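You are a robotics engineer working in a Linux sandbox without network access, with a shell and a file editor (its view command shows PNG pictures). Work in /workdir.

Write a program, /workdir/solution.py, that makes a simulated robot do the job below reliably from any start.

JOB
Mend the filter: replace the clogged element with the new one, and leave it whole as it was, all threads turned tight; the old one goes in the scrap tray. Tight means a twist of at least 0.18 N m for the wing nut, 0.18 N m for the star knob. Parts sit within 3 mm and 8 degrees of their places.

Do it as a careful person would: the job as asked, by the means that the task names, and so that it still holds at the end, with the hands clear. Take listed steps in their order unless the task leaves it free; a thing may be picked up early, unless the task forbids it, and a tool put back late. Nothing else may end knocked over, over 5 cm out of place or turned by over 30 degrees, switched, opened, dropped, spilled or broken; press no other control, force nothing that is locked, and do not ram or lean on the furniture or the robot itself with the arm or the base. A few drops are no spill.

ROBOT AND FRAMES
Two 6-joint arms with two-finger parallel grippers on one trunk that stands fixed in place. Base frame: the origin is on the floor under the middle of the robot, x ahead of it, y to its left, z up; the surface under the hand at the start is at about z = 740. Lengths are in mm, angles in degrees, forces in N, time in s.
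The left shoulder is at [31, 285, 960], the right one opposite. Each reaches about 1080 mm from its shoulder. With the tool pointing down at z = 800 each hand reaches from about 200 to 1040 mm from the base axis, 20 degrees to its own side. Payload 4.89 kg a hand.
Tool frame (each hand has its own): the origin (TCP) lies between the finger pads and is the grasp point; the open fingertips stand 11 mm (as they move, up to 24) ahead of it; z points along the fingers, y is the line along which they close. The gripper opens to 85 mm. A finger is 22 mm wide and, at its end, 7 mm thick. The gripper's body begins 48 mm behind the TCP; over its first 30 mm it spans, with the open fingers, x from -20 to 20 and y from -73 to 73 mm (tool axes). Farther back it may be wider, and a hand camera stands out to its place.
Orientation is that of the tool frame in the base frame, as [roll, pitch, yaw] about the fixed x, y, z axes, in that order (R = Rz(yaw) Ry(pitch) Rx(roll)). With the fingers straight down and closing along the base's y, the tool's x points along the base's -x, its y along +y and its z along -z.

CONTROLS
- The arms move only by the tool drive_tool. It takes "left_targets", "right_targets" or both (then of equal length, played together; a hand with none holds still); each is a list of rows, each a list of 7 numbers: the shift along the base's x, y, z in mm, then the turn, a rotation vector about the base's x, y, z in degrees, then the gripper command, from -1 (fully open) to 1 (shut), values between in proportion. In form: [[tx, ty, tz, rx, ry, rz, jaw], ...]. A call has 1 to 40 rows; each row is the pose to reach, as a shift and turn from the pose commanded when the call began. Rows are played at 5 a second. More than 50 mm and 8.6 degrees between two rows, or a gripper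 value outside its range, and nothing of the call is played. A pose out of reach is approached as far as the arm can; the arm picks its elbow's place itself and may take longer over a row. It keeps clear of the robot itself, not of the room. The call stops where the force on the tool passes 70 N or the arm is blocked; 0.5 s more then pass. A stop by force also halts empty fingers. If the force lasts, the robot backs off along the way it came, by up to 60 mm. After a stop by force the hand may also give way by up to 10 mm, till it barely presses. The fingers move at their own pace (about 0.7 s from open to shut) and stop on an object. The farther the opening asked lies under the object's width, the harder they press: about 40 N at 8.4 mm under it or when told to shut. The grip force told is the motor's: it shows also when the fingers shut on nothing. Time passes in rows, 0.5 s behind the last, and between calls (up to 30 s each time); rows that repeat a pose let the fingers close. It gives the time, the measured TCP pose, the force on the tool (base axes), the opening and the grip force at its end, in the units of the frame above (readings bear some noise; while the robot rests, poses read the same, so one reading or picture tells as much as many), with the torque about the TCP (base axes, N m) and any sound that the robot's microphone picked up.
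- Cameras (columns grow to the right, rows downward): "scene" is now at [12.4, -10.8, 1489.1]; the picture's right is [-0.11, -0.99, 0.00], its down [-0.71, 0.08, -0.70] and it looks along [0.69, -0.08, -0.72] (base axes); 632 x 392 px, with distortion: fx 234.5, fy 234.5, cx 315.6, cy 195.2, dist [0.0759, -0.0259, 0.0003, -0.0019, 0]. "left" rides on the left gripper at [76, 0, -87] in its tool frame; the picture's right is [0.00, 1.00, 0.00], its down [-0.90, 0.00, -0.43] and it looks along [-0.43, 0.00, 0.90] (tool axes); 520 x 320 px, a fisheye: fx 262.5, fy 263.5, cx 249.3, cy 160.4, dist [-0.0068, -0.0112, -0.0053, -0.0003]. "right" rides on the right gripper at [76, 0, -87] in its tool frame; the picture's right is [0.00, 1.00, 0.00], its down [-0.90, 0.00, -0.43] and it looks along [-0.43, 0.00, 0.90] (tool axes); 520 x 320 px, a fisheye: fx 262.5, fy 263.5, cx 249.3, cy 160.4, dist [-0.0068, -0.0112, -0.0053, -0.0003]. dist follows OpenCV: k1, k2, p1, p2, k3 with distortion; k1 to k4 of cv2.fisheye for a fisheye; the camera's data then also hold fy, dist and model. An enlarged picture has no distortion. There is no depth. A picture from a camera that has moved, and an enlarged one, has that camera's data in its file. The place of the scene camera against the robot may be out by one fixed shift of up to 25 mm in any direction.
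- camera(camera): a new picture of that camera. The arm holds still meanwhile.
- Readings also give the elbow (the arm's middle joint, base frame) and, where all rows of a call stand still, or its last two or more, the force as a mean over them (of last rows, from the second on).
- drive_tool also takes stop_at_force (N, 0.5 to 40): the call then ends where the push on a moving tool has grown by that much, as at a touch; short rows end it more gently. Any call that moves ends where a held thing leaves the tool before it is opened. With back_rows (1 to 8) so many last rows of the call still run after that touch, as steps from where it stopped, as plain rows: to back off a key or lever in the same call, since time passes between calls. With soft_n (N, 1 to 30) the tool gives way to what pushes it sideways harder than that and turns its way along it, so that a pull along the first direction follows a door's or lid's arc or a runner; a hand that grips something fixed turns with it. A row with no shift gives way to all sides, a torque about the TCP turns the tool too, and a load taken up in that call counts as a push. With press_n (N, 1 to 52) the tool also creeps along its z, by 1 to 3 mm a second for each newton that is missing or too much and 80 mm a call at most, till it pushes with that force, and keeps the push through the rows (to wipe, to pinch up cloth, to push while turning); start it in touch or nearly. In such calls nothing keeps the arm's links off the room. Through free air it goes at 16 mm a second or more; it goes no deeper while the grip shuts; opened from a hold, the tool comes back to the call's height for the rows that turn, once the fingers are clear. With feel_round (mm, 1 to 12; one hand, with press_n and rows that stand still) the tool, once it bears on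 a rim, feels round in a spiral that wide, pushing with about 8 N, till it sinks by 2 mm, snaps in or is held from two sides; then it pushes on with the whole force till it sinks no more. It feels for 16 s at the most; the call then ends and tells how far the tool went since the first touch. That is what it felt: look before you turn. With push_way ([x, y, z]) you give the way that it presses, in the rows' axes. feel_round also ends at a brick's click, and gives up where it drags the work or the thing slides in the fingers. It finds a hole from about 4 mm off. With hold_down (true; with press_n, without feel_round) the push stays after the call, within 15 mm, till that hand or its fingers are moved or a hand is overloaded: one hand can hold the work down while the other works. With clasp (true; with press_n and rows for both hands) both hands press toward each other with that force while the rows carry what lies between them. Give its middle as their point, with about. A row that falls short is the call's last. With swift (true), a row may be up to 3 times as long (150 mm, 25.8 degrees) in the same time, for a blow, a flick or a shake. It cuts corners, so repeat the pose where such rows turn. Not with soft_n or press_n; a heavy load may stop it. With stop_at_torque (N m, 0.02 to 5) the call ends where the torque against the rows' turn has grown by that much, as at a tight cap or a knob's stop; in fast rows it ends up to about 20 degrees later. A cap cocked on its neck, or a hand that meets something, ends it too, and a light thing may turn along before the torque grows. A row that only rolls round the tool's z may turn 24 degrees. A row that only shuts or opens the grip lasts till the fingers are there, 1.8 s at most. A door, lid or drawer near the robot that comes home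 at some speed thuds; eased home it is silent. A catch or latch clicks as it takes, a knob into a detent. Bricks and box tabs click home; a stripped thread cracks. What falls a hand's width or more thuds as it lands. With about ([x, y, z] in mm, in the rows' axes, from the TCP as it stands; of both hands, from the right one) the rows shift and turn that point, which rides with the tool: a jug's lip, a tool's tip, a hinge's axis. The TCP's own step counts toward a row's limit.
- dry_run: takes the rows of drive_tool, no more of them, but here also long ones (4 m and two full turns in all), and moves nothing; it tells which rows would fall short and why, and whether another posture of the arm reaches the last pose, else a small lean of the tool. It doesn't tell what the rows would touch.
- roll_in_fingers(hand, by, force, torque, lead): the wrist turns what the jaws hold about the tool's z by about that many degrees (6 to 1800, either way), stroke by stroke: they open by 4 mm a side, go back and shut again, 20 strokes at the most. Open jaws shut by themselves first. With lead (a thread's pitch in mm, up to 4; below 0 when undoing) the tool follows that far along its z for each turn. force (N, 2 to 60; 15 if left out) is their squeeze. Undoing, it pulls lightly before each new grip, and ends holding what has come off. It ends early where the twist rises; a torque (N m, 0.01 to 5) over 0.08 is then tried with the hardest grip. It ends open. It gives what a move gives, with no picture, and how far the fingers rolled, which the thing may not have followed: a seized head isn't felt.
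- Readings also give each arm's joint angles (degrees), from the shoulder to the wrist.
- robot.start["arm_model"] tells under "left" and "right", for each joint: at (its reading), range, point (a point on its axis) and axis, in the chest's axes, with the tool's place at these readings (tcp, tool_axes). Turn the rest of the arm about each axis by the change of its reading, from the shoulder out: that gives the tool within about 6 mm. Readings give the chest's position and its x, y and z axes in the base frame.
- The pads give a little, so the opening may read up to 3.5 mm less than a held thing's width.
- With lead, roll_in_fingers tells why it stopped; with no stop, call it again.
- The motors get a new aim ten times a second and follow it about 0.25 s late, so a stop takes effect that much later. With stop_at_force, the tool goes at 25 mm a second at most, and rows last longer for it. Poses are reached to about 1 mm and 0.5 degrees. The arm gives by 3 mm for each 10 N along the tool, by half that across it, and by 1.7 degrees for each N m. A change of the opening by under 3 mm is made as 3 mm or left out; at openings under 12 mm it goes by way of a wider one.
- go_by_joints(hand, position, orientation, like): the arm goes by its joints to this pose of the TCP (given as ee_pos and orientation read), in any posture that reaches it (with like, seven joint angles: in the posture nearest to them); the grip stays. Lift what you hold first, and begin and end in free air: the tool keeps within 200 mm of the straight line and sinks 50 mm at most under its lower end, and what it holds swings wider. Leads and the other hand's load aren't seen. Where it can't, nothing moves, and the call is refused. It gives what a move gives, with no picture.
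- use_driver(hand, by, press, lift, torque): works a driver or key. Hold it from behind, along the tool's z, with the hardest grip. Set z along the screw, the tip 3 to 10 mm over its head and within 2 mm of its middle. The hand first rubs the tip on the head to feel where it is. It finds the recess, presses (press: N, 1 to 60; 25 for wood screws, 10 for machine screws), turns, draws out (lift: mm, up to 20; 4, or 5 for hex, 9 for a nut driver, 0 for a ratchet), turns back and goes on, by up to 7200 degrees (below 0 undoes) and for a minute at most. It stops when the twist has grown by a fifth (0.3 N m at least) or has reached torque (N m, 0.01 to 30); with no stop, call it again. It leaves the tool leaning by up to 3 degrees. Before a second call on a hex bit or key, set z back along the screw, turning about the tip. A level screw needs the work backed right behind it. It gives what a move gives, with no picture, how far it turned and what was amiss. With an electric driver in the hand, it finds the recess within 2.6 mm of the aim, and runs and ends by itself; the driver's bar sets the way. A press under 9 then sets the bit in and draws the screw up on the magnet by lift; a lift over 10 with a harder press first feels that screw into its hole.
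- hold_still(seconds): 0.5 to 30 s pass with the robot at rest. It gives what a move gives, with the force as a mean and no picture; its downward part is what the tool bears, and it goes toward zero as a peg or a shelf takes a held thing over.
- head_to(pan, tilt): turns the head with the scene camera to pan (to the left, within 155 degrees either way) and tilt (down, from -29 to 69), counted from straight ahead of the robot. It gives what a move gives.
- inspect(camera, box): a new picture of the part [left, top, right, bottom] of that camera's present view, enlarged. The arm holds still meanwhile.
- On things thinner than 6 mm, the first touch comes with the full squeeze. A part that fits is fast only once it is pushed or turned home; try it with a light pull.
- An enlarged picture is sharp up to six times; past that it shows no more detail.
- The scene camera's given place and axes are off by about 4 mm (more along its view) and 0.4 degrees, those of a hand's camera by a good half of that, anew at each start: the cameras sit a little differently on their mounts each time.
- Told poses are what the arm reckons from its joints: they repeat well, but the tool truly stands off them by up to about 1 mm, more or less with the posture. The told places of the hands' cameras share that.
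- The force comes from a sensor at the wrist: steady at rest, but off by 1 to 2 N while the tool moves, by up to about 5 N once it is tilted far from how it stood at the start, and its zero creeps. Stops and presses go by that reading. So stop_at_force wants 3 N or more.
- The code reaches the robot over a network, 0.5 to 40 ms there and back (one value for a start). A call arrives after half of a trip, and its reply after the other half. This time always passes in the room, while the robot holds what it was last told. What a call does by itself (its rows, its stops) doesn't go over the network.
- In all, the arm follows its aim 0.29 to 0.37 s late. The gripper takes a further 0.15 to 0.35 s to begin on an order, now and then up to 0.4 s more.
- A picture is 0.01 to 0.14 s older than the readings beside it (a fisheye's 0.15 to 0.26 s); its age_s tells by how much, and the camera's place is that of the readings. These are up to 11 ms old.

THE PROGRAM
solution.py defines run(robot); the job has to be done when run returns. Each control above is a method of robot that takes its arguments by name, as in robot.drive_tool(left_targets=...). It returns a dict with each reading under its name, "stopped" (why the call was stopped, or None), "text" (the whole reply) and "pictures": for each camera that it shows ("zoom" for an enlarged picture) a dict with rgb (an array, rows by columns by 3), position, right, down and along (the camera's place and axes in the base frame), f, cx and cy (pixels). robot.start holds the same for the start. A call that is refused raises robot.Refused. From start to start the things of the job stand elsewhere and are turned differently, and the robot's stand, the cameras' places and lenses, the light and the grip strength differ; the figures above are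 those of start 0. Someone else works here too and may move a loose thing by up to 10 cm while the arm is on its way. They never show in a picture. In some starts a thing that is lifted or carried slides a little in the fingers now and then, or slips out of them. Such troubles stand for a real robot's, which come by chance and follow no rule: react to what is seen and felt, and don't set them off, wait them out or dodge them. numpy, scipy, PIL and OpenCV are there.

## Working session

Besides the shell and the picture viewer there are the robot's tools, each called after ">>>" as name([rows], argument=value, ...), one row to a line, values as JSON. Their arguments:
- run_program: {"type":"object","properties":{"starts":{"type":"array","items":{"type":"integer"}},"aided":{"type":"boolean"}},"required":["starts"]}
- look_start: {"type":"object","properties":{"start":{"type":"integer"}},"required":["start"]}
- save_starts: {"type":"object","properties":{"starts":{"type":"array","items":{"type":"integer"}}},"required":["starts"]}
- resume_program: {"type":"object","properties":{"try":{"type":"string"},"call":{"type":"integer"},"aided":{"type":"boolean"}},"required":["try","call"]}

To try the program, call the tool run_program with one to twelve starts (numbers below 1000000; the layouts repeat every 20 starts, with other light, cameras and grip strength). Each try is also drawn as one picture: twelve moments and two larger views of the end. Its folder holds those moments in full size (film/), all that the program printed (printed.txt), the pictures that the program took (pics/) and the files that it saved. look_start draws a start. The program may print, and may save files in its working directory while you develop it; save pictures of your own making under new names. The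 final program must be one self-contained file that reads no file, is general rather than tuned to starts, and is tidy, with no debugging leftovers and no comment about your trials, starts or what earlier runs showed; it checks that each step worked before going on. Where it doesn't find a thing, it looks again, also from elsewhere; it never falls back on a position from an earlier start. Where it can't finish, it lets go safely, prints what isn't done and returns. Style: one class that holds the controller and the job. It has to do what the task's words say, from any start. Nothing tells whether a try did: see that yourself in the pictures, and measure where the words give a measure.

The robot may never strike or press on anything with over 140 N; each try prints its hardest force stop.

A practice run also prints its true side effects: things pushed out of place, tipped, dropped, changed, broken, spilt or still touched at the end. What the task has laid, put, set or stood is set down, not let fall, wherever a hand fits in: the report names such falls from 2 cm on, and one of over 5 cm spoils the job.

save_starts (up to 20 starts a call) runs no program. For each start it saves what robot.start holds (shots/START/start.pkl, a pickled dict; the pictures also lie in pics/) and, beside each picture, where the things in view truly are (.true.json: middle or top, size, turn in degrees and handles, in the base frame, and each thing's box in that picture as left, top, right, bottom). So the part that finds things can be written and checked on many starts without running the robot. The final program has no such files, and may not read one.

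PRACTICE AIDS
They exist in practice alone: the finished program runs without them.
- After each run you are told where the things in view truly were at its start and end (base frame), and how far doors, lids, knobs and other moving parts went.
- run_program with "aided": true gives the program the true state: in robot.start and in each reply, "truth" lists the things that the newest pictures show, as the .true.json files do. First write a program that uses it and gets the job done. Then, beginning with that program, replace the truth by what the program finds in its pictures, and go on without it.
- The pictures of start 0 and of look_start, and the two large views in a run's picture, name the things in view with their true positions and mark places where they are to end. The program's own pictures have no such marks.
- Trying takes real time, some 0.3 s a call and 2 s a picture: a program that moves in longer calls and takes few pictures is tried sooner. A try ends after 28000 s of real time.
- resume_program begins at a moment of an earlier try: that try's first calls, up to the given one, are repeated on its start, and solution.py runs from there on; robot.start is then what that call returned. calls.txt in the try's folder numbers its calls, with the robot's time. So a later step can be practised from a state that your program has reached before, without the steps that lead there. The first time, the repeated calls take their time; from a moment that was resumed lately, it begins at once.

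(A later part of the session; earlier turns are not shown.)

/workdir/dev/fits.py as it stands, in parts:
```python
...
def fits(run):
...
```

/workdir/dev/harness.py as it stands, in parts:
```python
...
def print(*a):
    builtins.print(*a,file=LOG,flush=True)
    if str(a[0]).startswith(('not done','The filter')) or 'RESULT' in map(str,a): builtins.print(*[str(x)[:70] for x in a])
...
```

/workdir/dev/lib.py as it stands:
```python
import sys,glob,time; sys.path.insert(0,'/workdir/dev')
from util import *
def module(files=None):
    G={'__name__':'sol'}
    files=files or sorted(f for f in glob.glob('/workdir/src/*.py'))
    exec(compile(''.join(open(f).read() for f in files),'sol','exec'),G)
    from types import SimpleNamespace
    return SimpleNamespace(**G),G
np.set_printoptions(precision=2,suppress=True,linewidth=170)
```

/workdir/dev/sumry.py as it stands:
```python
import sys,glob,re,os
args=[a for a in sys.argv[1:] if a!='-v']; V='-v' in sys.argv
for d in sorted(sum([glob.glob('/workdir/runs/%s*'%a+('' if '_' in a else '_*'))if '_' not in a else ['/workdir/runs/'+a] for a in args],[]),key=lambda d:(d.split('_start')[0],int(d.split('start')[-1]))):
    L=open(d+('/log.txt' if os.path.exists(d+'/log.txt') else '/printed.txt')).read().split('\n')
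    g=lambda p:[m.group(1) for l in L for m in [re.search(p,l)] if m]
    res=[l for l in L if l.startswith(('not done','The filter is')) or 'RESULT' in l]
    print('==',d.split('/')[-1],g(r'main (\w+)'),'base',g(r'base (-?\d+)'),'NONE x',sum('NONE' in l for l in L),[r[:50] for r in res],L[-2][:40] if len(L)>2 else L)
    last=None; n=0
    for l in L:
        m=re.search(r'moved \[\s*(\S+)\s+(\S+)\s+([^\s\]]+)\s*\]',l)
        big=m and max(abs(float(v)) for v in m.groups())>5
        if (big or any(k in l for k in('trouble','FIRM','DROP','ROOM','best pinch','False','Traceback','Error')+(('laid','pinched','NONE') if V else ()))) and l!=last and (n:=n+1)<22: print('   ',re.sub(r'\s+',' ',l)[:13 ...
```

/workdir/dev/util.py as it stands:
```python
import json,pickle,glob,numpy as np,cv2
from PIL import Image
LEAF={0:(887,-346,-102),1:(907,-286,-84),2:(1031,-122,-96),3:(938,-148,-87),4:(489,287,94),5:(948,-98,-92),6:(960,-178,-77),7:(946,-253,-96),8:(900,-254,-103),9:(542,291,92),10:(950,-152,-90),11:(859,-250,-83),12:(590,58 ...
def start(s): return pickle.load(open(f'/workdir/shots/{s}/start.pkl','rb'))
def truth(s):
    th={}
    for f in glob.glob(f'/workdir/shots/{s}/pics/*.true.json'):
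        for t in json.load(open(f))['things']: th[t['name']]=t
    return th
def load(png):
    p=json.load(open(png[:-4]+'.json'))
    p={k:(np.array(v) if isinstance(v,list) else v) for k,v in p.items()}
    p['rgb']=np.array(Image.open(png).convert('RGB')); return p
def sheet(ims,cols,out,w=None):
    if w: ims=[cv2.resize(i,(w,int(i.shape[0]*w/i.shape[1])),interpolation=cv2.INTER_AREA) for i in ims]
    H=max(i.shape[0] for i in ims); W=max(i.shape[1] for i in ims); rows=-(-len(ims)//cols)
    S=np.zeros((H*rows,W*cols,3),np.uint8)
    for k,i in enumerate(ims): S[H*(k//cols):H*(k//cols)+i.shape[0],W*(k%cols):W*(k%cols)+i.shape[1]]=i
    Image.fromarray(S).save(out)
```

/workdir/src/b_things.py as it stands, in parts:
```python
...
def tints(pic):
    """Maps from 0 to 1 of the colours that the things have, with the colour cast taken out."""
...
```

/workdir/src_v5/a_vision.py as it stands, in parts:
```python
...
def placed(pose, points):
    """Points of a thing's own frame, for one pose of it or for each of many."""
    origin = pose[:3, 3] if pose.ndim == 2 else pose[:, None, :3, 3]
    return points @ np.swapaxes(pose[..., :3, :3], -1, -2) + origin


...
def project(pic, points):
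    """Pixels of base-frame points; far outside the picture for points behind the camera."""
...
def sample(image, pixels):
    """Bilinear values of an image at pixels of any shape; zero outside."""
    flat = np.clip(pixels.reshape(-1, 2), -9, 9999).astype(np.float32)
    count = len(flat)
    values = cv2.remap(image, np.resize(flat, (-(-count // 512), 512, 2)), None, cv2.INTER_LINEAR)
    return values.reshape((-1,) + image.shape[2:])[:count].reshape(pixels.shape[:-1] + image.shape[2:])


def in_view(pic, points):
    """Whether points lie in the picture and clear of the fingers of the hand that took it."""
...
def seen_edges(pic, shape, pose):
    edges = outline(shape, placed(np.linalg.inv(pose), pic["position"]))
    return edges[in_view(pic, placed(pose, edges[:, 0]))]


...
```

```bash
cd /workdir; python3 dev/sumry.py 053 | head -150
```

```text
== 053_start20 ['right'] base ['0'] NONE x 70 ['The filter is mended.'] [871 1668] END
    trouble: stopped in row 16 (right hand): the held thing left the tool; the commanded pose is now the measured one
    [256 408] best pinch wing nut tilt 90 at [ 124.39 -100.01 0. ] ('right', array([ 739.84, -231.29, 765. , 12.56, -0. ]))
    trouble: stopped in row 13 (right hand): the held thing left the tool; the commanded pose is now the measured one
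    [285 477] best pinch wing nut tilt 91 at [-142.3 145.23 0. ] ('right', array([481.06, 14.7 , 765. , 178.33, -0. ]))
    [449 751] DROP retaining plate [-30.76 25.95 224.5 ]
    trouble: injected drop
    trouble: the retaining plate is not where it was
    trouble: the retaining plate is not to be seen
    [598 1134] FIRM 23.9
    [601 1136] grip retaining plate [0.61, 0.65] True moved [-0.03 -0.03 6.08] tilt 0.6 foot [ 619.68 -130.34 838.64] err [-1.43 -0.35
    trouble: the hood is not where it was
== 053_start23 ['right'] base ['2'] NONE x 11 ['The filter is mended.'] [773 1370] END
    [240 350] DROP wing nut [-91.57 15.1 224.04]
    trouble: injected drop
    [254 395] best pinch wing nut tilt 0 at [-77.37 11.67 0. ] ('right', array([536.24, -19.67, 765.86, 8.48, -40. ]))
    trouble: the wing nut is not where it was
    [310 527] DROP wing nut [ -81.64 -336.65 74.91]
    trouble: injected drop
    [374 646] DROP retaining plate [-153.66 129.37 30.09]
    trouble: injected drop
    [511 881] FIRM 51.0
    [543 942] FIRM 23.7
    [657 1151] FIRM 36.6
    trouble: the clogged element seems to be out of reach
== 053_start24 ['left'] base ['-179'] NONE x 14 ['The filter is mended.'] [824 1462] END
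    [112 162] DROP star knob [-13.47 76.24 235.99]
    trouble: injected drop
    trouble: the star knob is not where it was
    [129 186] best pinch star knob tilt 179 at [-71.32 204.13 0. ] ('left', array([707.07, 226.45, 766.86, 77.23, -40. ]))
    [158 272] best pinch star knob tilt 62 at [-26.57 156.99 0. ] ('left', array([751.48, 180.46, 769.73, 72.01, -0. ]))
    [392 651] FIRM 28.2
    trouble: the retaining plate is not where it was
    trouble: stopped in row 4 (left hand): the held thing left the tool; the commanded pose is now the measured one
    trouble: stopped in row 5 (left hand): the held thing left the tool; the commanded pose is now the measured one
== 053_start25 ['right'] base ['1'] NONE x 2 ['The filter is mended.'] [619 979] END
    [305 439] FIRM 29.0
    [513 759] DROP star knob [ 29.65 -168.19 150.4 ]
    trouble: injected drop
== 053_start26 ['right'] base ['0'] NONE x 9 ['The filter is mended.'] [650 1060] END
    trouble: stopped in row 5 (right hand): the held thing left the tool; the commanded pose is now the measured one
    trouble: the wing nut is not where it was
== 053_start27 ['right'] base ['0'] NONE x 67 ['not done: take the hood off; take the wing nut off'] [367 818] END
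    [132 195] DROP hood [ 0.29 -1.14 179.54]
    trouble: injected drop
    trouble: the hood is not where it was
    [180 333] best pinch hood tilt 170 at [ 222.05 -174.83 0. ] ('right', array([ 860.83, -339.6 , 865.07, -24.39, -28. ]))
    trouble: the fingers missed the hood
    [218 428] best pinch hood tilt 170 at [ 197.25 -281.18 0. ] ('right', array([ 817.86, -408.64, 865.08, -78.84, -28. ]))
    trouble: the fingers missed the hood
    trouble: the hood is not where it was
    [278 567] best pinch hood tilt 163 at [ 226.53 -181.16 0. ] ('right', array([ 854.71, -330.99, 865.21, 132.78, -0. ]))
    trouble: the fingers missed the hood
    [318 674] best pinch hood tilt 170 at [ 197.07 -281.55 0. ] ('right', array([ 819.58, -418.69, 866.09, 102.35, -15. ]))
    trouble: the fingers missed the hood
    trouble: the hood is not where it was
== 053_start29 ['left'] base ['-178'] NONE x 27 ['The filter is mended.'] [808 1534] END
    trouble: the new element is not on its seat
    trouble: the retaining plate is not where it was
    [476 784] DROP wing nut [-26.21 -43.07 227.49]
    trouble: injected drop
    trouble: the wing nut is not where it was
    [502 839] best pinch wing nut tilt 0 at [-30.12 -56.63 0.04] ('left', array([ 747.16, -32.04, 773.48, -120.86, 30. ]))
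    trouble: something is under the wing nut
    trouble: the wing nut has fallen over
== 053_start30 ['right'] base ['-1'] NONE x 4 ['The filter is mended.'] [633 1034] END
    [301 444] FIRM 33.7
    trouble: the star knob is not where it was
    [513 786] best pinch star knob tilt 61 at [ 52.65 -201.51 0. ] ('right', array([ 667.12, -179.41, 769.85, -31.67, -0. ]))
== 053_start31 ['right'] base ['1'] NONE x 5 ['The filter is mended.'] [686 1137] END
    [277 391] DROP retaining plate [-153.32 -128.57 33.55]
    trouble: injected drop
    [545 846] DROP hood [-70.07 187.1 60.2 ]
    trouble: injected drop
== 053_start33 ['right'] base ['0'] NONE x 126 ['not done: fit the new element; fit the retaining p'] [1036 1567] END
    [111 167] DROP star knob [ 0.24 1.05 235.94]
    trouble: injected drop
    [359 515] FIRM 14.1
    trouble: the new element is not where it was
    trouble: the new element is not to be seen
== 053_start35 ['right'] base ['1'] NONE x 4 ['The filter is mended.'] [660 1056] END
    [132 199] DROP hood [ 0.39 -0.29 193.26]
    trouble: injected drop
    [150 227] DROP hood [ 0.39 0.79 138.33]
    trouble: injected drop
    [172 258] DROP hood [-15.51 -78.36 224.14]
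    trouble: injected drop
    [193 295] grip hood [0.27, 0.62] True moved [-9.57 -1. 8.01] tilt 3.4 foot [ 578.88 -407.15 881.73] err [-0.88 -1.15 -1.38] tilt 3
== 053_start38 ['left'] base ['-177'] NONE x 46 ['not done: fit the wing nut; fit the hood; fit the '] [755 1341] END
    [141 210] grip hood [0.67, 0.69] True moved [ 1.2 -0.13 5.7 ] tilt 0.0 foot [745.03 226.63 883.67] err [ 1.03 -0.37 -2.33] tilt 0
    [396 564] FIRM 24.0
    trouble: the wing nut does not go down on its place
    [437 658] DROP wing nut [ 47.04 276.04 149.76]
    trouble: injected drop
    [464 713] best pinch wing nut tilt 90 at [ 32.16 246.94 0. ] ('left', array([ 859.07, 324.87, 764.1 , -144.76, 0. ]))
    [478 746] DROP wing nut [ 48.75 275.83 124.63]
    trouble: injected drop
    trouble: the wing nut is not where it was
```

```bash
cd /workdir; grep -n "STEP install new" -A45 runs/053_start33/log.txt | cut -c1-170
```

```text
71:[341 488] STEP install new element
72-[342 488]   match l new element [0.24, 0.28] NONE [820.2  -13.22 739.6 ] 
73-[349 498]   match r new element [0.68, 0.66] [821.2  -87.96 739.6 ] -0 t0 err [ 0.2  -0.96 -0.4 ] tilt 0
74-[352 502]   match r new element [0.68, 0.64] [821.18 -88.72 739.6 ] -0 t0 err [ 0.18 -1.72 -0.4 ] tilt 0
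75-[355 506]   match r new element [0.71, 0.71] [820.94 -88.11 739.66] 7 t0 err [-0.13 -1.19 -0.34] tilt 0
76-[359 515]   FIRM 14.1
77-[362 517]   match r new element [0.1] NONE [820.94 -88.11 739.66] 
78-trouble: the new element is not where it was
79-[366 520]   match r star knob [0.23, 0.44] NONE [836.2  298.78 739.6 ] 
80-[368 520]   match l star knob [0.67, 0.67] [555.58  -8.64 739.73] -0 t1 err [ 2.54 -0.45 -0.27] tilt 0 dyaw -0
81-[369 520]   match r hood [0.29, 0.42] NONE [ 764.2  -101.22  739.6 ] 
82-[370 520]   match r hood [0.19, 0.19] NONE [1064.2   302.78  739.6 ] 
83-[371 520]   match r hood [0.1, 0.28] NONE [ 868.2  -465.22  739.6 ] 
84-[372 520]   match l hood [0.19, 0.51] [646.29 -93.86 838.16] -66 t130 err [-13.96  41.7   -5.33] tilt 0
85-[373 520]   match l wing nut [0.68, 0.67] [550.31 119.63 739.6 ] -20 t0 err [ 2.31 -0.37 -0.4 ] tilt 0 dyaw 1
86-[374 520]   match r retaining plate [0.19, 0.36] NONE [ 800.2  -121.22  739.6 ] 
87-[375 520]   match r retaining plate [0.29, 0.41] NONE [840.2  302.78 739.6 ] 
88-[376 520]   match r retaining plate [0.14, 0.42] NONE [824.2  274.78 739.6 ] 
89-[377 520]   match l retaining plate [0.22, 0.28] NONE [556.2  -13.22 739.6 ] 
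90-[378 520]   match l retaining plate [0.71, 0.71] [ 547.06 -127.03  739.9 ] -5 t1 err [2.95 0.13 0.4 ] tilt 0
91-[379 520]   match r clogged element [0.74, 0.32] [ 770.95 -112.06  739.6 ] -0 t0 err [ -26.05 -492.06   -4.4 ] tilt 0
92-[380 520]   match l new element [0.29, 0.38] NONE [736.2  -57.22 739.6 ] 
93-[398 588]   match l new element [0.21, 0.25] NONE [740.2  -65.22 739.6 ] 
94-[411 603]   match l new element [0.32, 0.32] NONE [736.2  -57.22 739.6 ] 
95-[429 622]   match l new element [0.23, 0.26] NONE [740.2  -65.22 739.6 ] 
96-trouble: the new element is not to be seen
97-[442 637]   match l star knob [0.67, 0.68] [555.21  -8.33 739.71] -0 t1 err [ 2.23 -0.17 -0.29] tilt 0 dyaw -0
98-[443 637]   match r hood [0.11, 0.25] NONE [ 944.2  -581.22  739.6 ] 
99-[444 637]   match r hood [0.11, 0.22] NONE [ 984.2  -381.22  739.6 ] 
100-[445 637]   match l hood [0.17, 0.46] NONE [648.2  -89.22 739.6 ] 
101-[446 637]   match l hood [0.79, 0.52] [ 687.7  -176.33  739.6 ] -0 t0 err [ 2.7   0.67 -0.4 ] tilt 0
102-[447 637]   match l wing nut [0.71, 0.7] [550.31 119.8  739.6 ] -21 t0 err [ 2.31 -0.2  -0.4 ] tilt 0 dyaw 0
103-[448 637]   match r retaining plate [0.05, 0.08] NONE [1064.2  -529.22  739.6 ] 
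104-[449 637]   match l retaining plate [0.2, 0.29] NONE [556.2   -5.22 739.6 ] 
105-[450 637]   match l retaining plate [0.71, 0.72] [ 546.89 -126.77  739.88] -8 t1 err [2.78 0.37 0.38] tilt 0
106-[451 637]   match r clogged element [0.09, 0.27] NONE [ 984.2  -381.22  739.6 ] 
107-[452 637]   match l clogged element [0.27, 0.33] NONE [ 656.2  -117.22  739.6 ] 
108-[453 637]   match l clogged element [0.32, 0.38] NONE [748.2  -65.22 739.6 ] 
109-[454 637]   match l clogged element [0.76, 0.6] [ 773.28 -110.55  739.6 ] -0 t0 err [ -23.72 -490.55   -4.4 ] tilt 0
110-[455 637]   match l new element [0.32, 0.37] NONE [736.2  -57.22 739.6 ] 
111-[473 705]   match l new element [0.2, 0.28] NONE [740.2  -65.22 739.6 ] 
112-[479 716]   match r new element [0.26, 0.22] NONE [ 712.2  -109.22  739.6 ] 
113-[487 724]   match l new element [0.3, 0.32] NONE [736.2  -57.22 739.6 ] 
114-[505 742]   match l new element [0.18, 0.27] NONE [744.2  -61.22 739.6 ] 
115-[511 752]   match r new element [0.21, 0.25] NONE [ 712.2  -113.22  739.6 ] 
116-trouble: the new element is not to be seen
```

View /workdir/runs/053_start33/film.png

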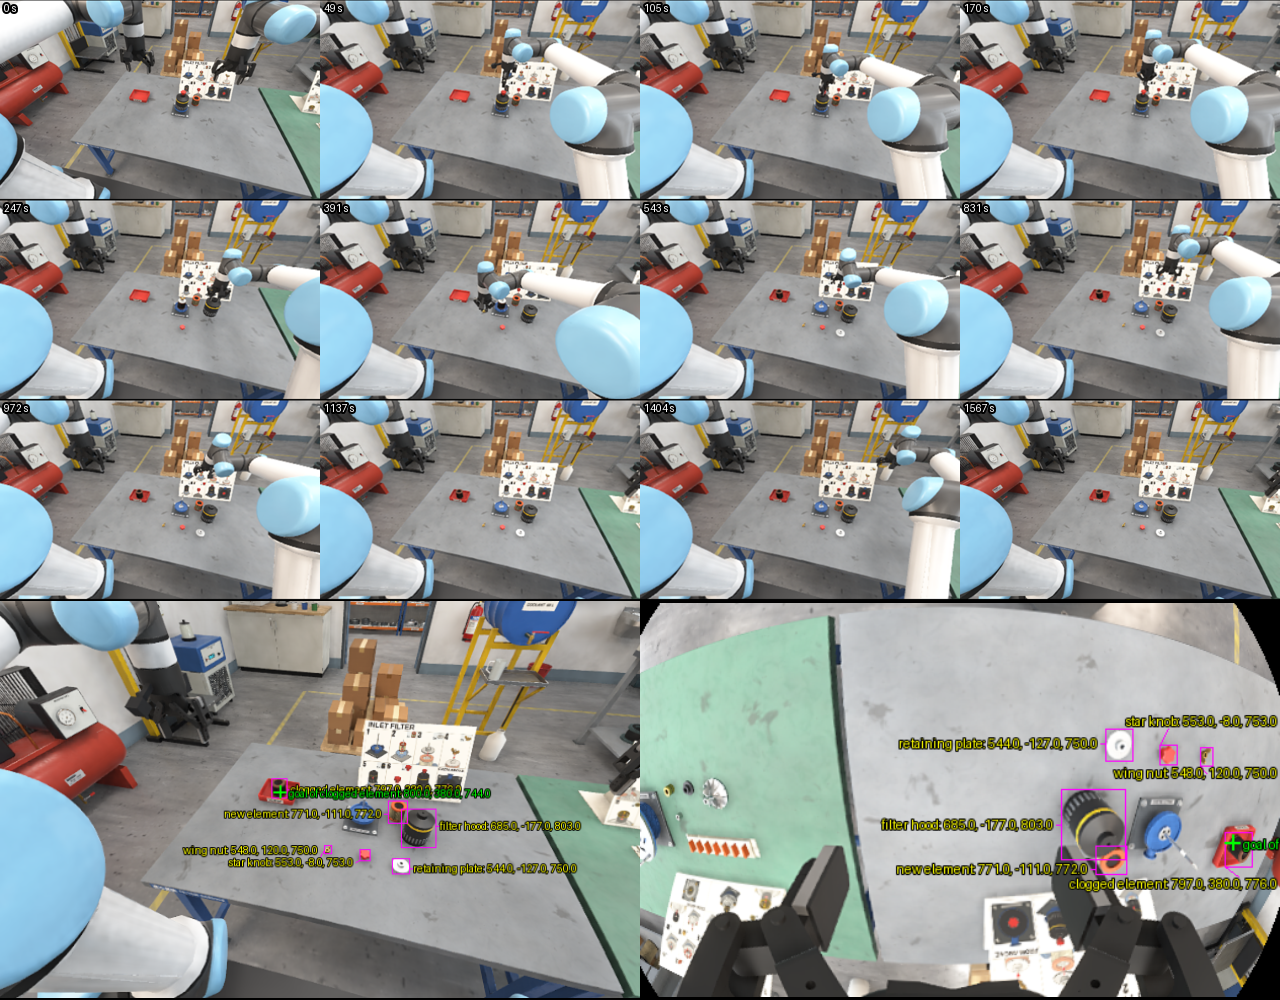

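```bash
cd /workdir; grep -n "DROP hood" -A30 runs/053_start27/log.txt | cut -c1-170; echo; grep -n "DROP wing nut" -A60 runs/053_start38/log.txt | grep -v "match . \(star\|clogged\|hood\)" | cut -c1-170 | head -70
```

```text
31:[132 195]   DROP hood [  0.29  -1.14 179.54]
32-trouble: injected drop
33-[140 201]   match r star knob [0.71, 0.71] [515.03  -3.25 739.42] -1 t1 err [-0.82 -2.34 -0.58] tilt 0 dyaw 0
34-[141 201]   match r new element [0.74, 0.73] [ 611.41 -360.57  739.3 ] -0 t0 err [ 2.41 -0.57 -0.7 ] tilt 0
35-[144 212]   match r hood [0.2] NONE [ 670.16 -131.45  779.3 ] 
36-[145 212]   match r hood [0.33] NONE [ 670.16 -131.45  779.3 ] 
37-trouble: the hood is not where it was
38-[147 212]   match r star knob [0.71, 0.72] [515.07  -3.23 739.38] -1 t1 err [-0.85 -2.32 -0.62] tilt 0 dyaw 0
39-[148 212]   match r new element [0.74, 0.73] [ 611.29 -360.62  739.3 ] -0 t0 err [ 2.29 -0.62 -0.7 ] tilt 0
40-[149 212]   match r hood [0.12, 0.35] NONE [782.16 468.55 739.3 ] 
41-[150 212]   match r hood [0.19, 0.37] NONE [ 610.16 -339.45  739.3 ] 
42-[151 212]   match r hood [0.26, 0.34] NONE [894.16 -99.45 739.3 ] 
43-[153 212]   match l hood [0.22, 0.38] NONE [638.16 -23.45 739.3 ] 
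44-[157 244]   match r hood [0.28, 0.37] NONE [894.16 -99.45 739.3 ] 
45-[158 244]   match r hood [0.27, 0.36] NONE [ 610.16 -331.45  739.3 ] 
46-[159 244]   match r hood [0.21, 0.37] NONE [702.16  84.55 739.3 ] 
47-[163 264]   match r hood [0.28, 0.56] [ 867.86 -276.42  862.91] -62 t159 err [ 213.09 -153.25  -68.85] tilt 18
48-[166 274]   match r hood [0.28, 0.37] NONE [ 885.09 -291.25  739.3 ] 
49-trouble: the hood is not where it was
50-[168 274]   match r star knob [0.2, 0.35] NONE [746.16 140.55 739.3 ] 
51-[169 274]   match r star knob [0.22, 0.37] NONE [790.16 144.55 739.3 ] 
52-[171 274]   match l star knob [0.68, 0.67] [516.28  -9.98 739.3 ] 59 t0 err [ 0.28 -8.98 -0.7 ] tilt 0 dyaw 0
53-[175 314]   match r new element [0.67, 0.24] [ 609.13 -361.06  739.3 ] -0 t0 err [ 0.13 -1.06 -0.7 ] tilt 0
54-[176 314]   match r hood [0.25, 0.44] NONE [ 858.16 -395.45  739.3 ] 
55-[177 314]   match r hood [0.28, 0.54] [ 841.56 -306.26  841.25] -7 t134 err [ 214.57 -166.54  -75.8 ] tilt 18
56-[180 333]   match r hood [0.3, 0.42] [ 881.87 -301.59  866.28] 19 t170 err [ 220.22 -168.28  -68.69] tilt 18
57-[180 333]   best pinch hood tilt 170 at [ 222.05 -174.83    0.  ] ('right', array([ 860.83, -339.6 ,  865.07,  -24.39,  -28.  ]))
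58-trouble: the fingers missed the hood
59-[193 355]   match l star knob [0.67, 0.67] [516.3   -9.84 739.3 ] 60 t0 err [ 0.3  -8.84 -0.7 ] tilt 0 dyaw 1
60-[194 355]   match r hood [0.14, 0.24] NONE [ 850.16 -671.45  739.3 ] 
61-[195 355]   match r hood [0.14, 0.25] NONE [ 762.16 -667.45  739.3 ] 

106:[437 658]   DROP wing nut [ 47.04 276.04 149.76]
107-trouble: injected drop
110-[446 662]   match l wing nut [0.27, 0.76] [870.19 333.25 747.14] -147 t91 err [ 0.05  0.44 -0.95] tilt 90 dyaw 87
118-[461 704]   match l wing nut [0.28, 0.62] [870.78 333.01 747.18] -149 t91 err [ 0.6   0.25 -0.95] tilt 90 dyaw 85
119-[464 713]   match l wing nut [0.25, 0.62] [870.5  332.95 747.08] -146 t90 err [ 0.34  0.18 -0.95] tilt 90 dyaw 88
120-[464 713]   best pinch wing nut tilt 90 at [ 32.16 246.94   0.  ] ('left', array([ 859.07,  324.87,  764.1 , -144.76,    0.  ]))
121-[472 737]   pinched z 764.0 yaw -145 F [ 0.4 -0.1  0.7] Tz -0.01 w 38.9 g 41.7
122-[478 746]    NOTE ['heard: thud']
123:[478 746]   DROP wing nut [ 48.75 275.83 124.63]
124-trouble: injected drop
127-[488 752]   match l wing nut [0.25, 0.67] [813.99 286.97 746.99] -139 t90 err [ 0.45 -0.37 -0.98] tilt 90 dyaw 89
135-[503 789]   match l wing nut [0.22, 0.16] NONE [ 362.17 -147.76  739.1 ] 
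136-[504 789]   match l wing nut [0.18, 0.15] NONE [ 326.17 -151.76  739.1 ] 
137-[505 789]   match r wing nut [0.33, 0.55] [796.76 280.83 750.8 ] -13 t90 err [-14.46 -15.25   2.73] tilt 90 dyaw 35
138-[510 818]   match l wing nut [0.07, 0.17] NONE [806.54 278.75 739.1 ] 
139-trouble: the wing nut is not where it was
142-[515 818]   match r wing nut [0.33, 0.36] NONE [810.17 272.24 739.1 ] 
143-[522 847]   match l wing nut [0.27, 0.65] [813.47 287.83 747.15] -134 t91 err [-0.06  0.48 -0.99] tilt 90 dyaw -86
145-[525 847]   match l wing nut [0.27, 0.65] [813.38 287.55 747.1 ] -135 t91 err [-0.15  0.19 -0.99] tilt 90 dyaw -87
146-[528 868]   match l wing nut [0.17, 0.21] NONE [820.85 294.19 739.1 ] 
147-trouble: the wing nut is not where it was
150-[533 868]   match r wing nut [0.32, 0.3] NONE [814.17 272.24 739.1 ] 
151-[543 904]   match l wing nut [0.27, 0.65] [813.9  287.68 747.09] -136 t90 err [ 0.37  0.33 -0.99] tilt 90 dyaw -88
152-[550 918]   match l wing nut [0.31, 0.59] [814.54 286.63 747.14] -135 t91 err [ 1.15 -0.88 -0.97] tilt 90 dyaw -87
153-[554 927]   match l wing nut [0.35, 0.68] [812.14 286.67 746.99] -142 t90 err [-1.19 -0.91 -0.93] tilt 90 dyaw 86
154-[558 941]   match l wing nut [0.23, 0.32] NONE [ 366.17 -195.76  739.1 ] 
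155-[562 954]   match l wing nut [0.36, 0.4] NONE [822.17 280.24 739.1 ] 
157-[564 954]   match l wing nut [0.38, 0.38] NONE [822.17 280.24 739.1 ] 
158-[566 954]   match r wing nut [0.3, 0.37] NONE [814.17 272.24 739.1 ] 
159-[576 979]   match l wing nut [0.27, 0.64] [813.48 287.49 747.12] -135 t91 err [-0.05  0.14 -0.99] tilt 90 dyaw -87
160-[579 990]   match l wing nut [0.15, 0.18] NONE [820.95 294.14 739.1 ] 
161-trouble: the wing nut is not where it was
164-[584 990]   match r wing nut [0.32, 0.3] NONE [814.17 272.24 739.1 ] 
165-[594 1021]   match l wing nut [0.26, 0.64] [813.32 287.71 747.08] -136 t90 err [-0.22  0.36 -0.99] tilt 90 dyaw -88
166-[601 1032]   match l wing nut [0.31, 0.59] [814.78 286.63 747.18] -134 t91 err [ 1.37 -0.86 -0.97] tilt 90 dyaw -86
167-[605 1042]   match l wing nut [0.35, 0.68] [811.8  287.02 746.99] -145 t89 err [-1.44 -0.68 -0.86] tilt 90 dyaw 83
168-[609 1051]   match l wing nut [0.25, 0.23] NONE [ 362.17 -195.76  739.1 ] 
170-[615 1062]   match r wing nut [0.32, 0.37] NONE [814.17 272.24 739.1 ] 
171-[619 1077]   match l wing nut [0.26, 0.58] [814.71 287.62 746.91] 102 t83 err [1.15 0.19 0.19] tilt 90 dyaw -30
172-[622 1090]   match l wing nut [0.15, 0.16] NONE [822.15 294.19 739.1 ] 
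173-trouble: the wing nut is not where it was
176-[627 1090]   match r wing nut [0.31, 0.35] NONE [814.17 272.24 739.1 ] 
177-[631 1120]   match l wing nut [0.28, 0.59] [813.89 287.   747.47] -118 t92 err [ 0.49 -0.52 -0.94] tilt 90 dyaw -70
178-[638 1130]   match l wing nut [0.26, 0.64] [813.23 287.45 747.1 ] -135 t91 err [-0.31  0.11 -0.99] tilt 90 dyaw -87
179-[645 1140]   match l wing nut [0.29, 0.58] [814.67 285.91 747.06] -138 t90 err [ 1.26 -1.59 -0.98] tilt 90 dyaw -90
180-[649 1149]   match l wing nut [0.31, 0.68] [811.68 287.18 747.  ] -143 t90 err [-1.63 -0.42 -0.92] tilt 90 dyaw 85
181-[653 1158]   match l wing nut [0.25, 0.24] NONE [ 362.17 -195.76  739.1 ] 
183-[659 1166]   match r wing nut [0.32, 0.37] NONE [814.17 272.24 739.1 ] 
```

```bash
cd /workdir; python3 - <<'EOF'
from PIL import Image
a=Image.open('runs/053_start27/film.png').crop((0,600,1280,1000)); b=Image.open('runs/053_start38/film.png').crop((0,600,1280,1000))
m=Image.new('RGB',(1280,800)); m.paste(a,(0,0)); m.paste(b,(0,400)); m.save('/tmp/m.png')
EOF
```

```text
(no output)
```

View /tmp/m.png

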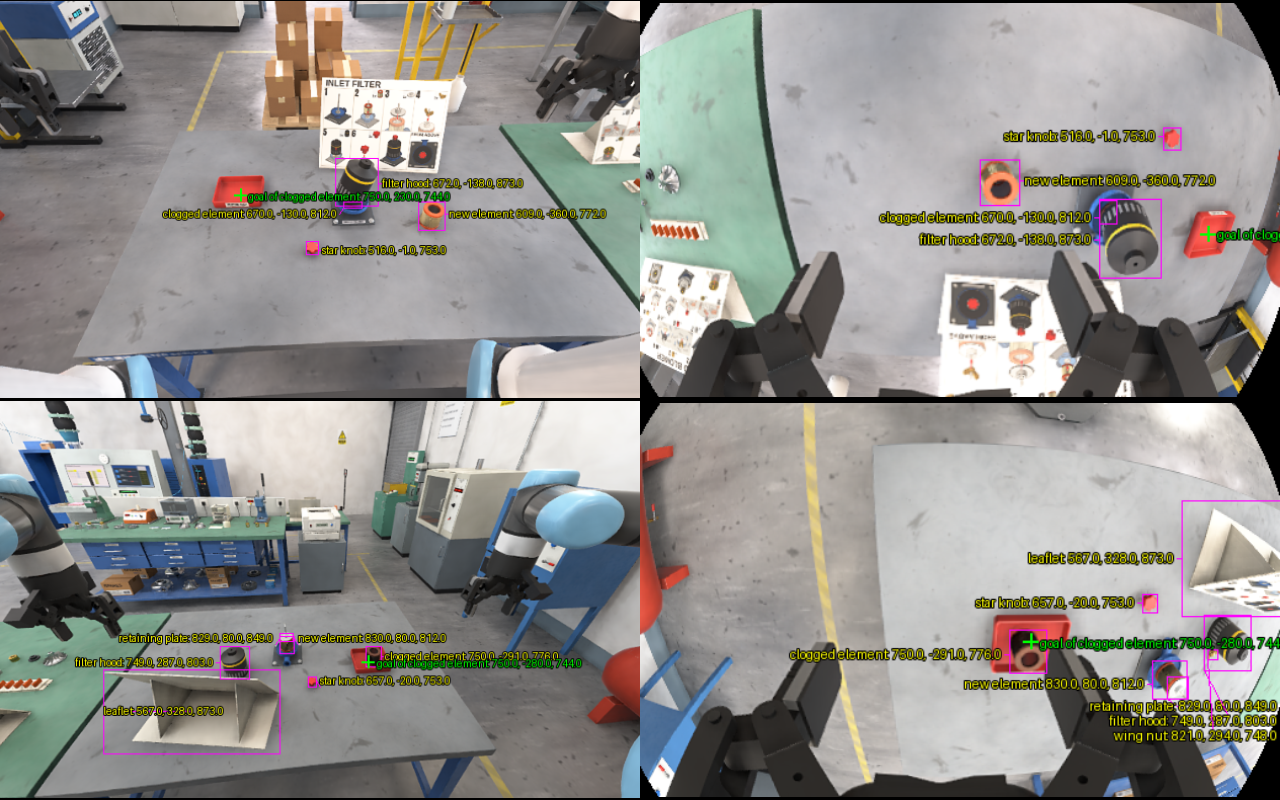

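```bash
cd /workdir; f(){ grep -n "$2" -B$3 -A$4 -m1 runs/053_start$1/log.txt | cut -c1-175; echo; }; f 29 "new element is not on its seat" 5 0; f 29 "plate is not where" 6 8; f 24 "plate is not where" 5 0;  f 38 "does not go down" 6 0; f 29 "something is under" 9 12; f 23 "out of reach" 5 0
```

```text
69-[331 482]   grasp l new element [822.49 314.96 803.    60.    25.  ] z 803.6 yaw 60 F [-2.   1.5  1.1] Tz 0.15 w 58.1 g 41.5
70-[336 488]   grip new element [0.74, 0.74] True moved [-0.48 -0.86  1.01] tilt 0.3 foot [781.03  28.95 932.41] err [ 0.15 -0.97 -0.59] tilt 0
71-[342 501]   touch True -0.3 z 843.7 yaw 75 F [-1.1  1.5  1.3] Tz 0.1 w 58.1 g 41.7
72-[343 501]   grip new element [0.62, 0.63] True moved [ 0.04 -0.2  -0.1 ] tilt 0.4 foot [780.34  29.62 779.03] err [ 0.19 -0.52 -0.97] tilt 0
73-[348 507]   match l new element [0.63] [780.    29.6  782.76] -0 t0 err [-0.   -0.4   2.76] tilt 0
74:trouble: the new element is not on its seat

98-[398 590]   match r retaining plate [0.17, 0.18] NONE [796.11 157.21 739.2 ] 
99-[399 590]   match r retaining plate [0.08, 0.0] NONE [824.11 229.21 739.2 ] 
100-[403 619]   match l retaining plate [0.69, 0.71] [881.33 202.59 739.32] 6 t0 err [ 0.36 -0.34 -0.18] tilt 0
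101-[406 626]   match l retaining plate [0.73, 0.73] [881.02 202.71 739.32] -0 t0 err [ 0.02 -0.29 -0.18] tilt 0
102-[409 630]   match l retaining plate [0.72, 0.72] [881.05 202.53 739.32] -0 t0 err [ 0.05 -0.47 -0.18] tilt 0
103-[414 641]   match l retaining plate [0.07] NONE [881.05 202.53 739.32] 
104:trouble: the retaining plate is not where it was
105-[419 644]   match r star knob [0.6, 0.58] [750.78 191.85 739.2 ] -0 t0 err [ 0.78 -6.15 -0.8 ] tilt 0 dyaw -0
106-[420 644]   match l hood [0.37, 0.46] NONE [796.11 105.21 739.2 ] 
107-[421 644]   match r hood [0.73, 0.51] [566.12 -54.56 739.2 ] -0 t0 err [ 2.12 -4.56 -0.8 ] tilt 0
108-[422 644]   match r wing nut [0.64, 0.62] [ 681.45 -146.41  739.2 ] -10 t0 err [ 2.45 -2.41 -0.8 ] tilt 0 dyaw 0
109-[423 644]   match l retaining plate [0.74, 0.47] [918.67 271.33 739.2 ] -0 t0 err [ 0.67 -0.67 -0.3 ] tilt 0
110-[424 644]   match r clogged element [0.68, 0.43] [ 706.81 -329.93  739.2 ] -0 t0 err [ 5.81  0.07 -4.8 ] tilt 0
111-[425 644]   match l retaining plate [0.73, 0.74] [918.66 271.32 739.29] -2 t0 err [ 0.63 -0.73 -0.21] tilt 0
112-[428 682]   match l retaining plate [0.7, 0.7] [918.7  271.42 739.29] -0 t0 err [ 0.7  -0.58 -0.21] tilt 0

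102-[436 712]   match l new element [0.71] [779.86  29.9  781.08] -0 t0 err [-0.14 -0.1   1.08] tilt 0
103-done: fit the new element
104-[436 712] STEP install retaining plate
105-[439 715]   match l retaining plate [0.74] [ 680.5  -143.07  740.4 ] -0 t0 err [ 0.5  -0.07  0.9 ] tilt 0
106-[444 723]   match l retaining plate [0.06] NONE [ 680.5  -143.07  740.4 ] 
107:trouble: the retaining plate is not where it was

85-[385 549]   match l wing nut [0.64] [744.77 -66.44 739.1 ] -25 t0 err [-1.23  0.56 -0.9 ] tilt 0 dyaw -0
86-[387 552]   grasp l wing nut [745.6  -67.11 764.8  -25.36   0.  ] z 764.9 yaw -25 F [ 0.2 -0.3  0.2] Tz 0.0 w 15.9 g 42.1
87-[392 557]   grip wing nut [0.65, 0.65] True moved [-0.   -0.28 -0.81] tilt 0.3 foot [829.96  79.89 936.72] err [-1.01 -0.08 -0.28] tilt 0 dyaw 0
88-[396 564]   FIRM 24.0
89-[398 566]   touch True +5.0 z 896.3 yaw -0 F [-2.1  0.7 -0.2] Tz -0.01 w 15.9 g 41.8
90-[399 566]   grip wing nut [0.41, 0.45] True moved [-1.07 -0.07  1.38] tilt 0.5 foot [830.83  79.73 869.94] err [-0.09 -0.23 -2.06] tilt 1 dyaw -0
91:trouble: the wing nut does not go down on its place

138-[493 816]   match l wing nut [0.19] NONE [780.11  29.21 866.4 ] 
139-trouble: the wing nut is not where it was
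140-[495 816]   match l star knob [0.7, 0.7] [750.96 196.32 739.2 ] 59 t0 err [ 0.96 -1.68 -0.8 ] tilt 0 dyaw -1
141-[497 816]   match r hood [0.73, 0.49] [566.1  -54.57 739.2 ] -0 t0 err [ 2.1  -4.57 -0.8 ] tilt 0
142-[498 816]   match l clogged element [0.63, 0.48] [ 701.32 -335.72  739.2 ] -0 t0 err [ 0.32 -5.72 -4.8 ] tilt 0
143-[499 816]   match l wing nut [0.72, 0.67] [749.22 -28.98 739.2 ] 119 t0 err [ 1.22 -1.98 -8.8 ] tilt 0 dyaw 0
144-[502 839]   match l wing nut [0.71, 0.71] [749.99 -27.41 739.24] 119 t0 err [ 1.94 -0.43 -8.76] tilt 0 dyaw 0
145-[502 839]   best pinch wing nut tilt 0 at [-30.12 -56.63   0.04] ('left', array([ 747.16,  -32.04,  773.48, -120.86,   30.  ]))
146-[510 862]   pinched z 773.7 yaw -121 F [0.9 0.2 0.9] Tz 0.12 w 15.9 g 41.4
147:trouble: something is under the wing nut
148-[525 883]   match r star knob [0.6, 0.58] [750.93 192.   739.2 ] -1 t0 err [ 0.93 -6.   -0.8 ] tilt 0 dyaw -1
149-[526 883]   match r hood [0.72, 0.49] [566.16 -54.48 739.2 ] -0 t0 err [ 2.16 -4.48 -0.8 ] tilt 0
150-[527 883]   match l wing nut [0.72, 0.7] [855.88 232.37 739.2 ] 62 t0 err [-0.12 -0.63 -0.8 ] tilt 0 dyaw 0
151-[528 883]   match r clogged element [0.68, 0.4] [ 706.86 -329.89  739.2 ] -0 t0 err [ 5.86  0.11 -4.8 ] tilt 0
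152-[529 883]   match l wing nut [0.72, 0.71] [855.88 232.38 739.2 ] 62 t0 err [-0.12 -0.62 -0.8 ] tilt 0 dyaw 0
153-[532 922]   match l wing nut [0.68, 0.68] [856.37 232.63 739.2 ] 62 t0 err [ 0.37 -0.37 -0.8 ] tilt 0 dyaw 0
154-[535 934]   match l wing nut [0.65, 0.66] [854.24 229.24 763.16] 62 t164 err [-0.39 -1.3   3.57] tilt 0 dyaw 0
155-trouble: the wing nut has fallen over
156-[537 934]   match l star knob [0.67, 0.67] [750.88 197.66 739.25] -1 t0 err [ 0.92 -0.4  -0.75] tilt 0 dyaw -1
157-[538 934]   match l hood [0.21, 0.48] NONE [636.11 325.21 739.2 ] 
158-[540 934]   match r hood [0.73, 0.51] [566.18 -54.48 739.2 ] -0 t0 err [ 2.18 -4.48 -0.8 ] tilt 0
159-[541 934]   match l wing nut [0.66, 0.68] [854.24 229.2  763.16] 62 t164 err [-0.63 -1.21  3.57] tilt 0 dyaw 0

181-done: fit the star knob
182-[753 1346] STEP check_scrap clogged element
183-[755 1346]   match r scrap tray [0.22] NONE [ 633.09 -102.22  739.4 ] 
184-[757 1346]   match l scrap tray [0.69] [697.47 331.29 739.4 ] 90 t0 err [-2.53  1.29]
185-[758 1346]   match r clogged element [0.29, 0.55] [1077.72   70.74  768.18] 93 t88 err [ 379.64 -227.34   -6.92] tilt 0
186:trouble: the clogged element seems to be out of reach
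```

```bash
cd /workdir; grep -n "DROP retaining" -A75 runs/053_start20/log.txt | grep "retaining\|trouble" | cut -c1-150 | head -50
```

```text
110:[449 751]   DROP retaining plate [-30.76  25.95 224.5 ]
111-trouble: injected drop
116-[461 780]   match r retaining plate [0.36] NONE [ 619.36 -130.41  839.  ] 
117-[462 780]   match r retaining plate [0.42] NONE [ 619.36 -130.41  839.  ] 
118-trouble: the retaining plate is not where it was
123-[468 780]   match r retaining plate [0.18, 0.29] NONE [567.36 -74.41 740.  ] 
124-[469 780]   match r retaining plate [0.21, 0.22] NONE [ 563.36 -186.41  740.  ] 
125-[470 780]   match r retaining plate [0.18, 0.27] NONE [ 667.36 -182.41  740.  ] 
126-[472 780]   match l retaining plate [0.09, 0.19] NONE [719.36 -54.41 740.  ] 
127-[473 780]   match l retaining plate [0.2, 0.26] NONE [ 559.36 -218.41  740.  ] 
128-[474 780]   match l retaining plate [0.27, 0.33] NONE [ 559.36 -186.41  740.  ] 
129-[478 831]   match r retaining plate [0.18, 0.27] NONE [563.36 -74.41 740.  ] 
130-[479 831]   match r retaining plate [0.21, 0.26] NONE [ 563.36 -186.41  740.  ] 
131-[480 831]   match r retaining plate [0.14, 0.24] NONE [ 667.36 -182.41  740.  ] 
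132-[484 846]   match r retaining plate [0.19, 0.22] NONE [675.36 -78.41 740.  ] 
133-[485 846]   match r retaining plate [0.2, 0.2] NONE [ 675.36 -182.41  740.  ] 
134-[486 846]   match r retaining plate [0.04, 0.09] NONE [723.36 -58.41 740.  ] 
135-[490 860]   match r retaining plate [0.16, 0.21] NONE [563.36 -74.41 740.  ] 
136-[491 860]   match r retaining plate [0.18, 0.24] NONE [667.36 -74.41 740.  ] 
137-[492 860]   match r retaining plate [0.21, 0.23] NONE [ 563.36 -178.41  740.  ] 
138-[496 873]   match r retaining plate [0.19, 0.28] NONE [ 563.36 -182.41  740.  ] 
139-[497 873]   match r retaining plate [0.19, 0.29] NONE [563.36 -78.41 740.  ] 
140-[498 873]   match r retaining plate [0.08, 0.12] NONE [551.36 -22.41 740.  ] 
141-[502 889]   match r retaining plate [0.18, 0.22] NONE [ 567.36 -186.41  740.  ] 
142-[503 889]   match r retaining plate [0.17, 0.23] NONE [ 671.36 -190.41  740.  ] 
143-[504 889]   match r retaining plate [0.22, 0.28] NONE [563.36 -82.41 740.  ] 
144-[510 907]   match l retaining plate [0.23, 0.27] NONE [675.36 -86.41 740.  ] 
145-[511 907]   match l retaining plate [0.28, 0.33] NONE [ 675.36 -174.41  740.  ] 
146-[512 907]   match l retaining plate [0.13, 0.34] NONE [ 655.36 -238.41  740.  ] 
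147-[518 928]   match r retaining plate [0.17, 0.24] NONE [567.36 -82.41 740.  ] 
148-[519 928]   match r retaining plate [0.22, 0.29] NONE [ 555.36 -178.41  740.  ] 
149-[520 928]   match r retaining plate [0.08, 0.22] NONE [547.36 -22.41 740.  ] 
150-[524 945]   match r retaining plate [0.19, 0.23] NONE [ 571.36 -182.41  740.  ] 
151-[525 945]   match r retaining plate [0.15, 0.22] NONE [639.36 -10.41 740.  ] 
152-[526 945]   match r retaining plate [0.21, 0.24] NONE [591.36  33.59 740.  ] 
153-[530 962]   match r retaining plate [0.21, 0.21] NONE [ 675.36 -182.41  740.  ] 
154-[531 962]   match r retaining plate [0.25, 0.3] NONE [675.36 -78.41 740.  ] 
155-[532 962]   match r retaining plate [0.08, 0.18] NONE [727.36 -74.41 740.  ] 
156-trouble: the retaining plate is not to be seen
168-[550 1029]   match l retaining plate [0.21, 0.34] NONE [675.36 -78.41 740.  ] 
169-[551 1029]   match l retaining plate [0.16, 0.21] NONE [591.36  41.59 740.  ] 
170-[552 1029]   match l retaining plate [0.2, 0.24] NONE [719.36  45.59 740.  ] 
171-[554 1029]   match r retaining plate [0.22, 0.28] NONE [ 567.36 -182.41  740.  ] 
172-[555 1029]   match r retaining plate [0.18, 0.25] NONE [ 671.36 -194.41  740.  ] 
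173-[556 1029]   match r retaining plate [0.2, 0.28] NONE [ 687.36 -162.41  740.  ] 
174-[562 1060]   match r retaining plate [0.2, 0.25] NONE [ 563.36 -186.41  740.  ] 
175-[563 1060]   match r retaining plate [0.16, 0.28] NONE [671.36 -78.41 740.  ] 
176-[564 1060]   match r retaining plate [0.14, 0.25] NONE [ 671.36 -182.41  740.  ] 
177-[568 1072]   match r retaining plate [0.2, 0.2] NONE [675.36 -78.41 740.  ] 
178-[569 1072]   match r retaining plate [0.21, 0.2] NONE [ 675.36 -182.41  740.  ] 
```

```bash
cd /workdir; cat > dev/colour.py <<'EOF'
import sys,os,re; sys.path.insert(0,'/workdir/dev')
from lib import *
S,G=module()
N={'HOOD':['filter hood'],'ELEMENT':['new element','clogged element'],'KNOB':['star knob'],'NUT':['wing nut'],'PLATE':['retaining plate']}
out=[]
for d in sorted(glob.glob('/workdir/runs/053_*')+glob.glob('/workdir/runs/04[45]_*')+glob.glob('/workdir/runs/05[12]_*')):
    if not os.path.exists(d+'/fits.pkl'): continue
    F=pickle.load(open(d+'/fits.pkl','rb'))
    J=[(f[:-5]+'.png',json.load(open(f))) for f in glob.glob(d+'/pics/*_zoom.json')]
    if not J: continue
    K=np.array([[*j['position'],*(np.array(j['along'])*300),j['f']/10] for _,j in J]); num=np.array([int(os.path.basename(f).split('_')[0]) for f,_ in J])
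    best={}
    for f in F:
        if f['shape'] in N and f['score']>0.4 and (f['call'] not in best or f['score']>best[f['call']]['score']): best[f['call']]=f
    for f in best.values():
        p=f['pic']; dist=np.linalg.norm(K-[*p['position'],*(np.array(p['along'])*300),p['f']/10],axis=1)+0.05*abs(num-f['call'])
        i=dist.argmin()
        if dist[i]>15: continue
        pic=dict(p,rgb=np.array(Image.open(J[i][0]).convert('RGB'))); shape=G[f['shape']]
        mid=S.placed(f['pose'],shape.middle); lab='false'
        for n in N[f['shape']]:
            t=f['truth'].get(n)
            if t and np.linalg.norm(mid-t['centre'])<(22 if f['shape']!='HOOD' else 60): lab=n
        e=S.seen_edges(pic,shape,f['pose'])
        if len(e)<20: continue
        pts=S.placed(f['pose'],(shape.cloud-shape.middle)*0.8+shape.middle); pts=pts[S.in_view(pic,pts)]
        if not len(pts): continue
        T=S.tints(pic); px=S.project(pic,pts)
        out.append(dict(run=d[-11:],png=J[i][0],call=f['call'],shape=f['shape'],lab=lab,score=f['score'],held=len(f['guesses'])>0 and f['spread'][0] in(0,8),t={k:float(S.sample(T[k],px).mean()) for k in T},px=px))
pickle.dump(out,open('/tmp/colour.pkl','wb'))
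for sh,keys in (('HOOD',['dark']),('ELEMENT',['orange','dark']),('KNOB',['red']),('NUT',['yellow'])):
    for lab in N[sh]+['false']:
        for k in keys:
            v=[o['t'][k] for o in out if o['shape']==sh and o['lab']==lab and not o['held']]
            if v: print(sh,lab,k,len(v),np.percentile(v,[0,1,5,25,50,75,95,100]))
EOF
time python3 dev/colour.py; grep -h "t1[67][0-9] err.*tilt 1[78]" runs/0[345]*/log.txt | cut -c1-120 | head -20
```

```text
HOOD filter hood dark 252 [0.34 0.53 0.67 0.76 0.81 0.86 0.92 0.98]
HOOD false dark 54 [0.05 0.11 0.19 0.32 0.56 0.68 0.85 0.87]
ELEMENT new element orange 157 [0.   0.   0.47 0.58 0.71 0.83 0.89 0.93]
ELEMENT new element dark 157 [0.01 0.09 0.16 0.18 0.29 0.37 0.66 0.81]
ELEMENT clogged element orange 125 [0.38 0.4  0.47 0.54 0.68 0.81 0.83 0.85]
ELEMENT clogged element dark 125 [0.05 0.09 0.1  0.19 0.35 0.6  0.73 0.89]
ELEMENT false orange 12 [0.   0.   0.   0.   0.01 0.41 0.45 0.46]
ELEMENT false dark 12 [0.13 0.16 0.25 0.42 0.44 0.74 0.96 1.  ]
KNOB star knob red 443 [0.   0.34 0.97 1.   1.   1.   1.   1.  ]
KNOB false red 3 [0.01 0.03 0.11 0.51 1.   1.   1.   1.  ]
NUT wing nut yellow 284 [0.   0.28 0.37 0.49 0.54 0.58 0.74 0.89]
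[129 186]   match l star knob [0.55, 0.72] [708.46 233.5  766.57] -103 t179 err [-0.4  -0.5   0.57] tilt 180 dyaw 0
[180 333]   match r hood [0.3, 0.42] [ 881.87 -301.59  866.28] 19 t170 err [ 220.22 -168.28  -68.69] tilt 18
[218 428]   match r hood [0.22, 0.41] [ 860.02 -404.17  866.29] -121 t170 err [ 195.41 -274.63  -68.7 ] tilt 18
[252 502]   match r hood [0.37, 0.59] [ 670.34 -135.06  866.43] 139 t173 err [ -7.06  -3.1  -69.05] tilt 18
[254 502]   match r hood [0.37, 0.58] [ 670.67 -134.34  866.42] -7 t173 err [ -6.78  -1.54 -69.13] tilt 18
[275 560]   match r hood [0.24, 0.54] [ 876.3  -277.53  864.36] -157 t162 err [ 216.43 -154.67  -68.57] tilt 18
[278 567]   match r hood [0.29, 0.52] [ 884.09 -298.99  864.68] -177 t163 err [ 224.7  -174.61  -68.52] tilt 18
[318 674]   match r hood [0.23, 0.46] [ 859.8  -404.84  866.31] -111 t170 err [ 195.23 -275.    -68.72] tilt 18
[354 781]   match r hood [0.38, 0.58] [ 670.2  -135.09  866.42] -103 t172 err [ -7.47  -3.58 -68.99] tilt 18
[356 781]   match r hood [0.37, 0.58] [ 669.96 -138.74  866.35] 119 t174 err [ -7.46  -3.97 -69.33] tilt 18
real	2m12.790s
user	2m9.136s
sys	0m3.403s
```

```bash
cd /workdir; cat > /tmp/v.py <<'EOF'
import sys; sys.path.insert(0,'/workdir/dev')
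from lib import *
out=pickle.load(open('/tmp/colour.pkl','rb')); rng=np.random.default_rng(1)
ims=[]
for sh,lab,n in (('ELEMENT','new element',16),('ELEMENT','clogged element',16),('ELEMENT','false',8),('HOOD','false',16)):
    L=[o for o in out if o['shape']==sh and o['lab']==lab and not o['held']]
    if lab=='new element': L=sorted(L,key=lambda o:o['t']['orange'])[:4]+[L[i] for i in rng.permutation(len(L))[:12]]
    else: L=[L[i] for i in rng.permutation(len(L))[:n]]
    for o in L:
        im=np.array(Image.open(o['png']).convert('RGB'))
        for x,y in o['px'][::3]: cv2.circle(im,(int(x),int(y)),3,(0,255,0),-1)
        im=cv2.resize(im,(160,160),interpolation=cv2.INTER_AREA)
        cv2.putText(im,f"{o['score']:.2f} o{o['t']['orange']:.2f} d{o['t']['dark']:.2f}",(2,12),0,0.42,(255,255,0),1); ims.append(im)
sheet(ims,8,'/tmp/m.png')
EOF
python3 /tmp/v.py
```

```text
(no output)
```

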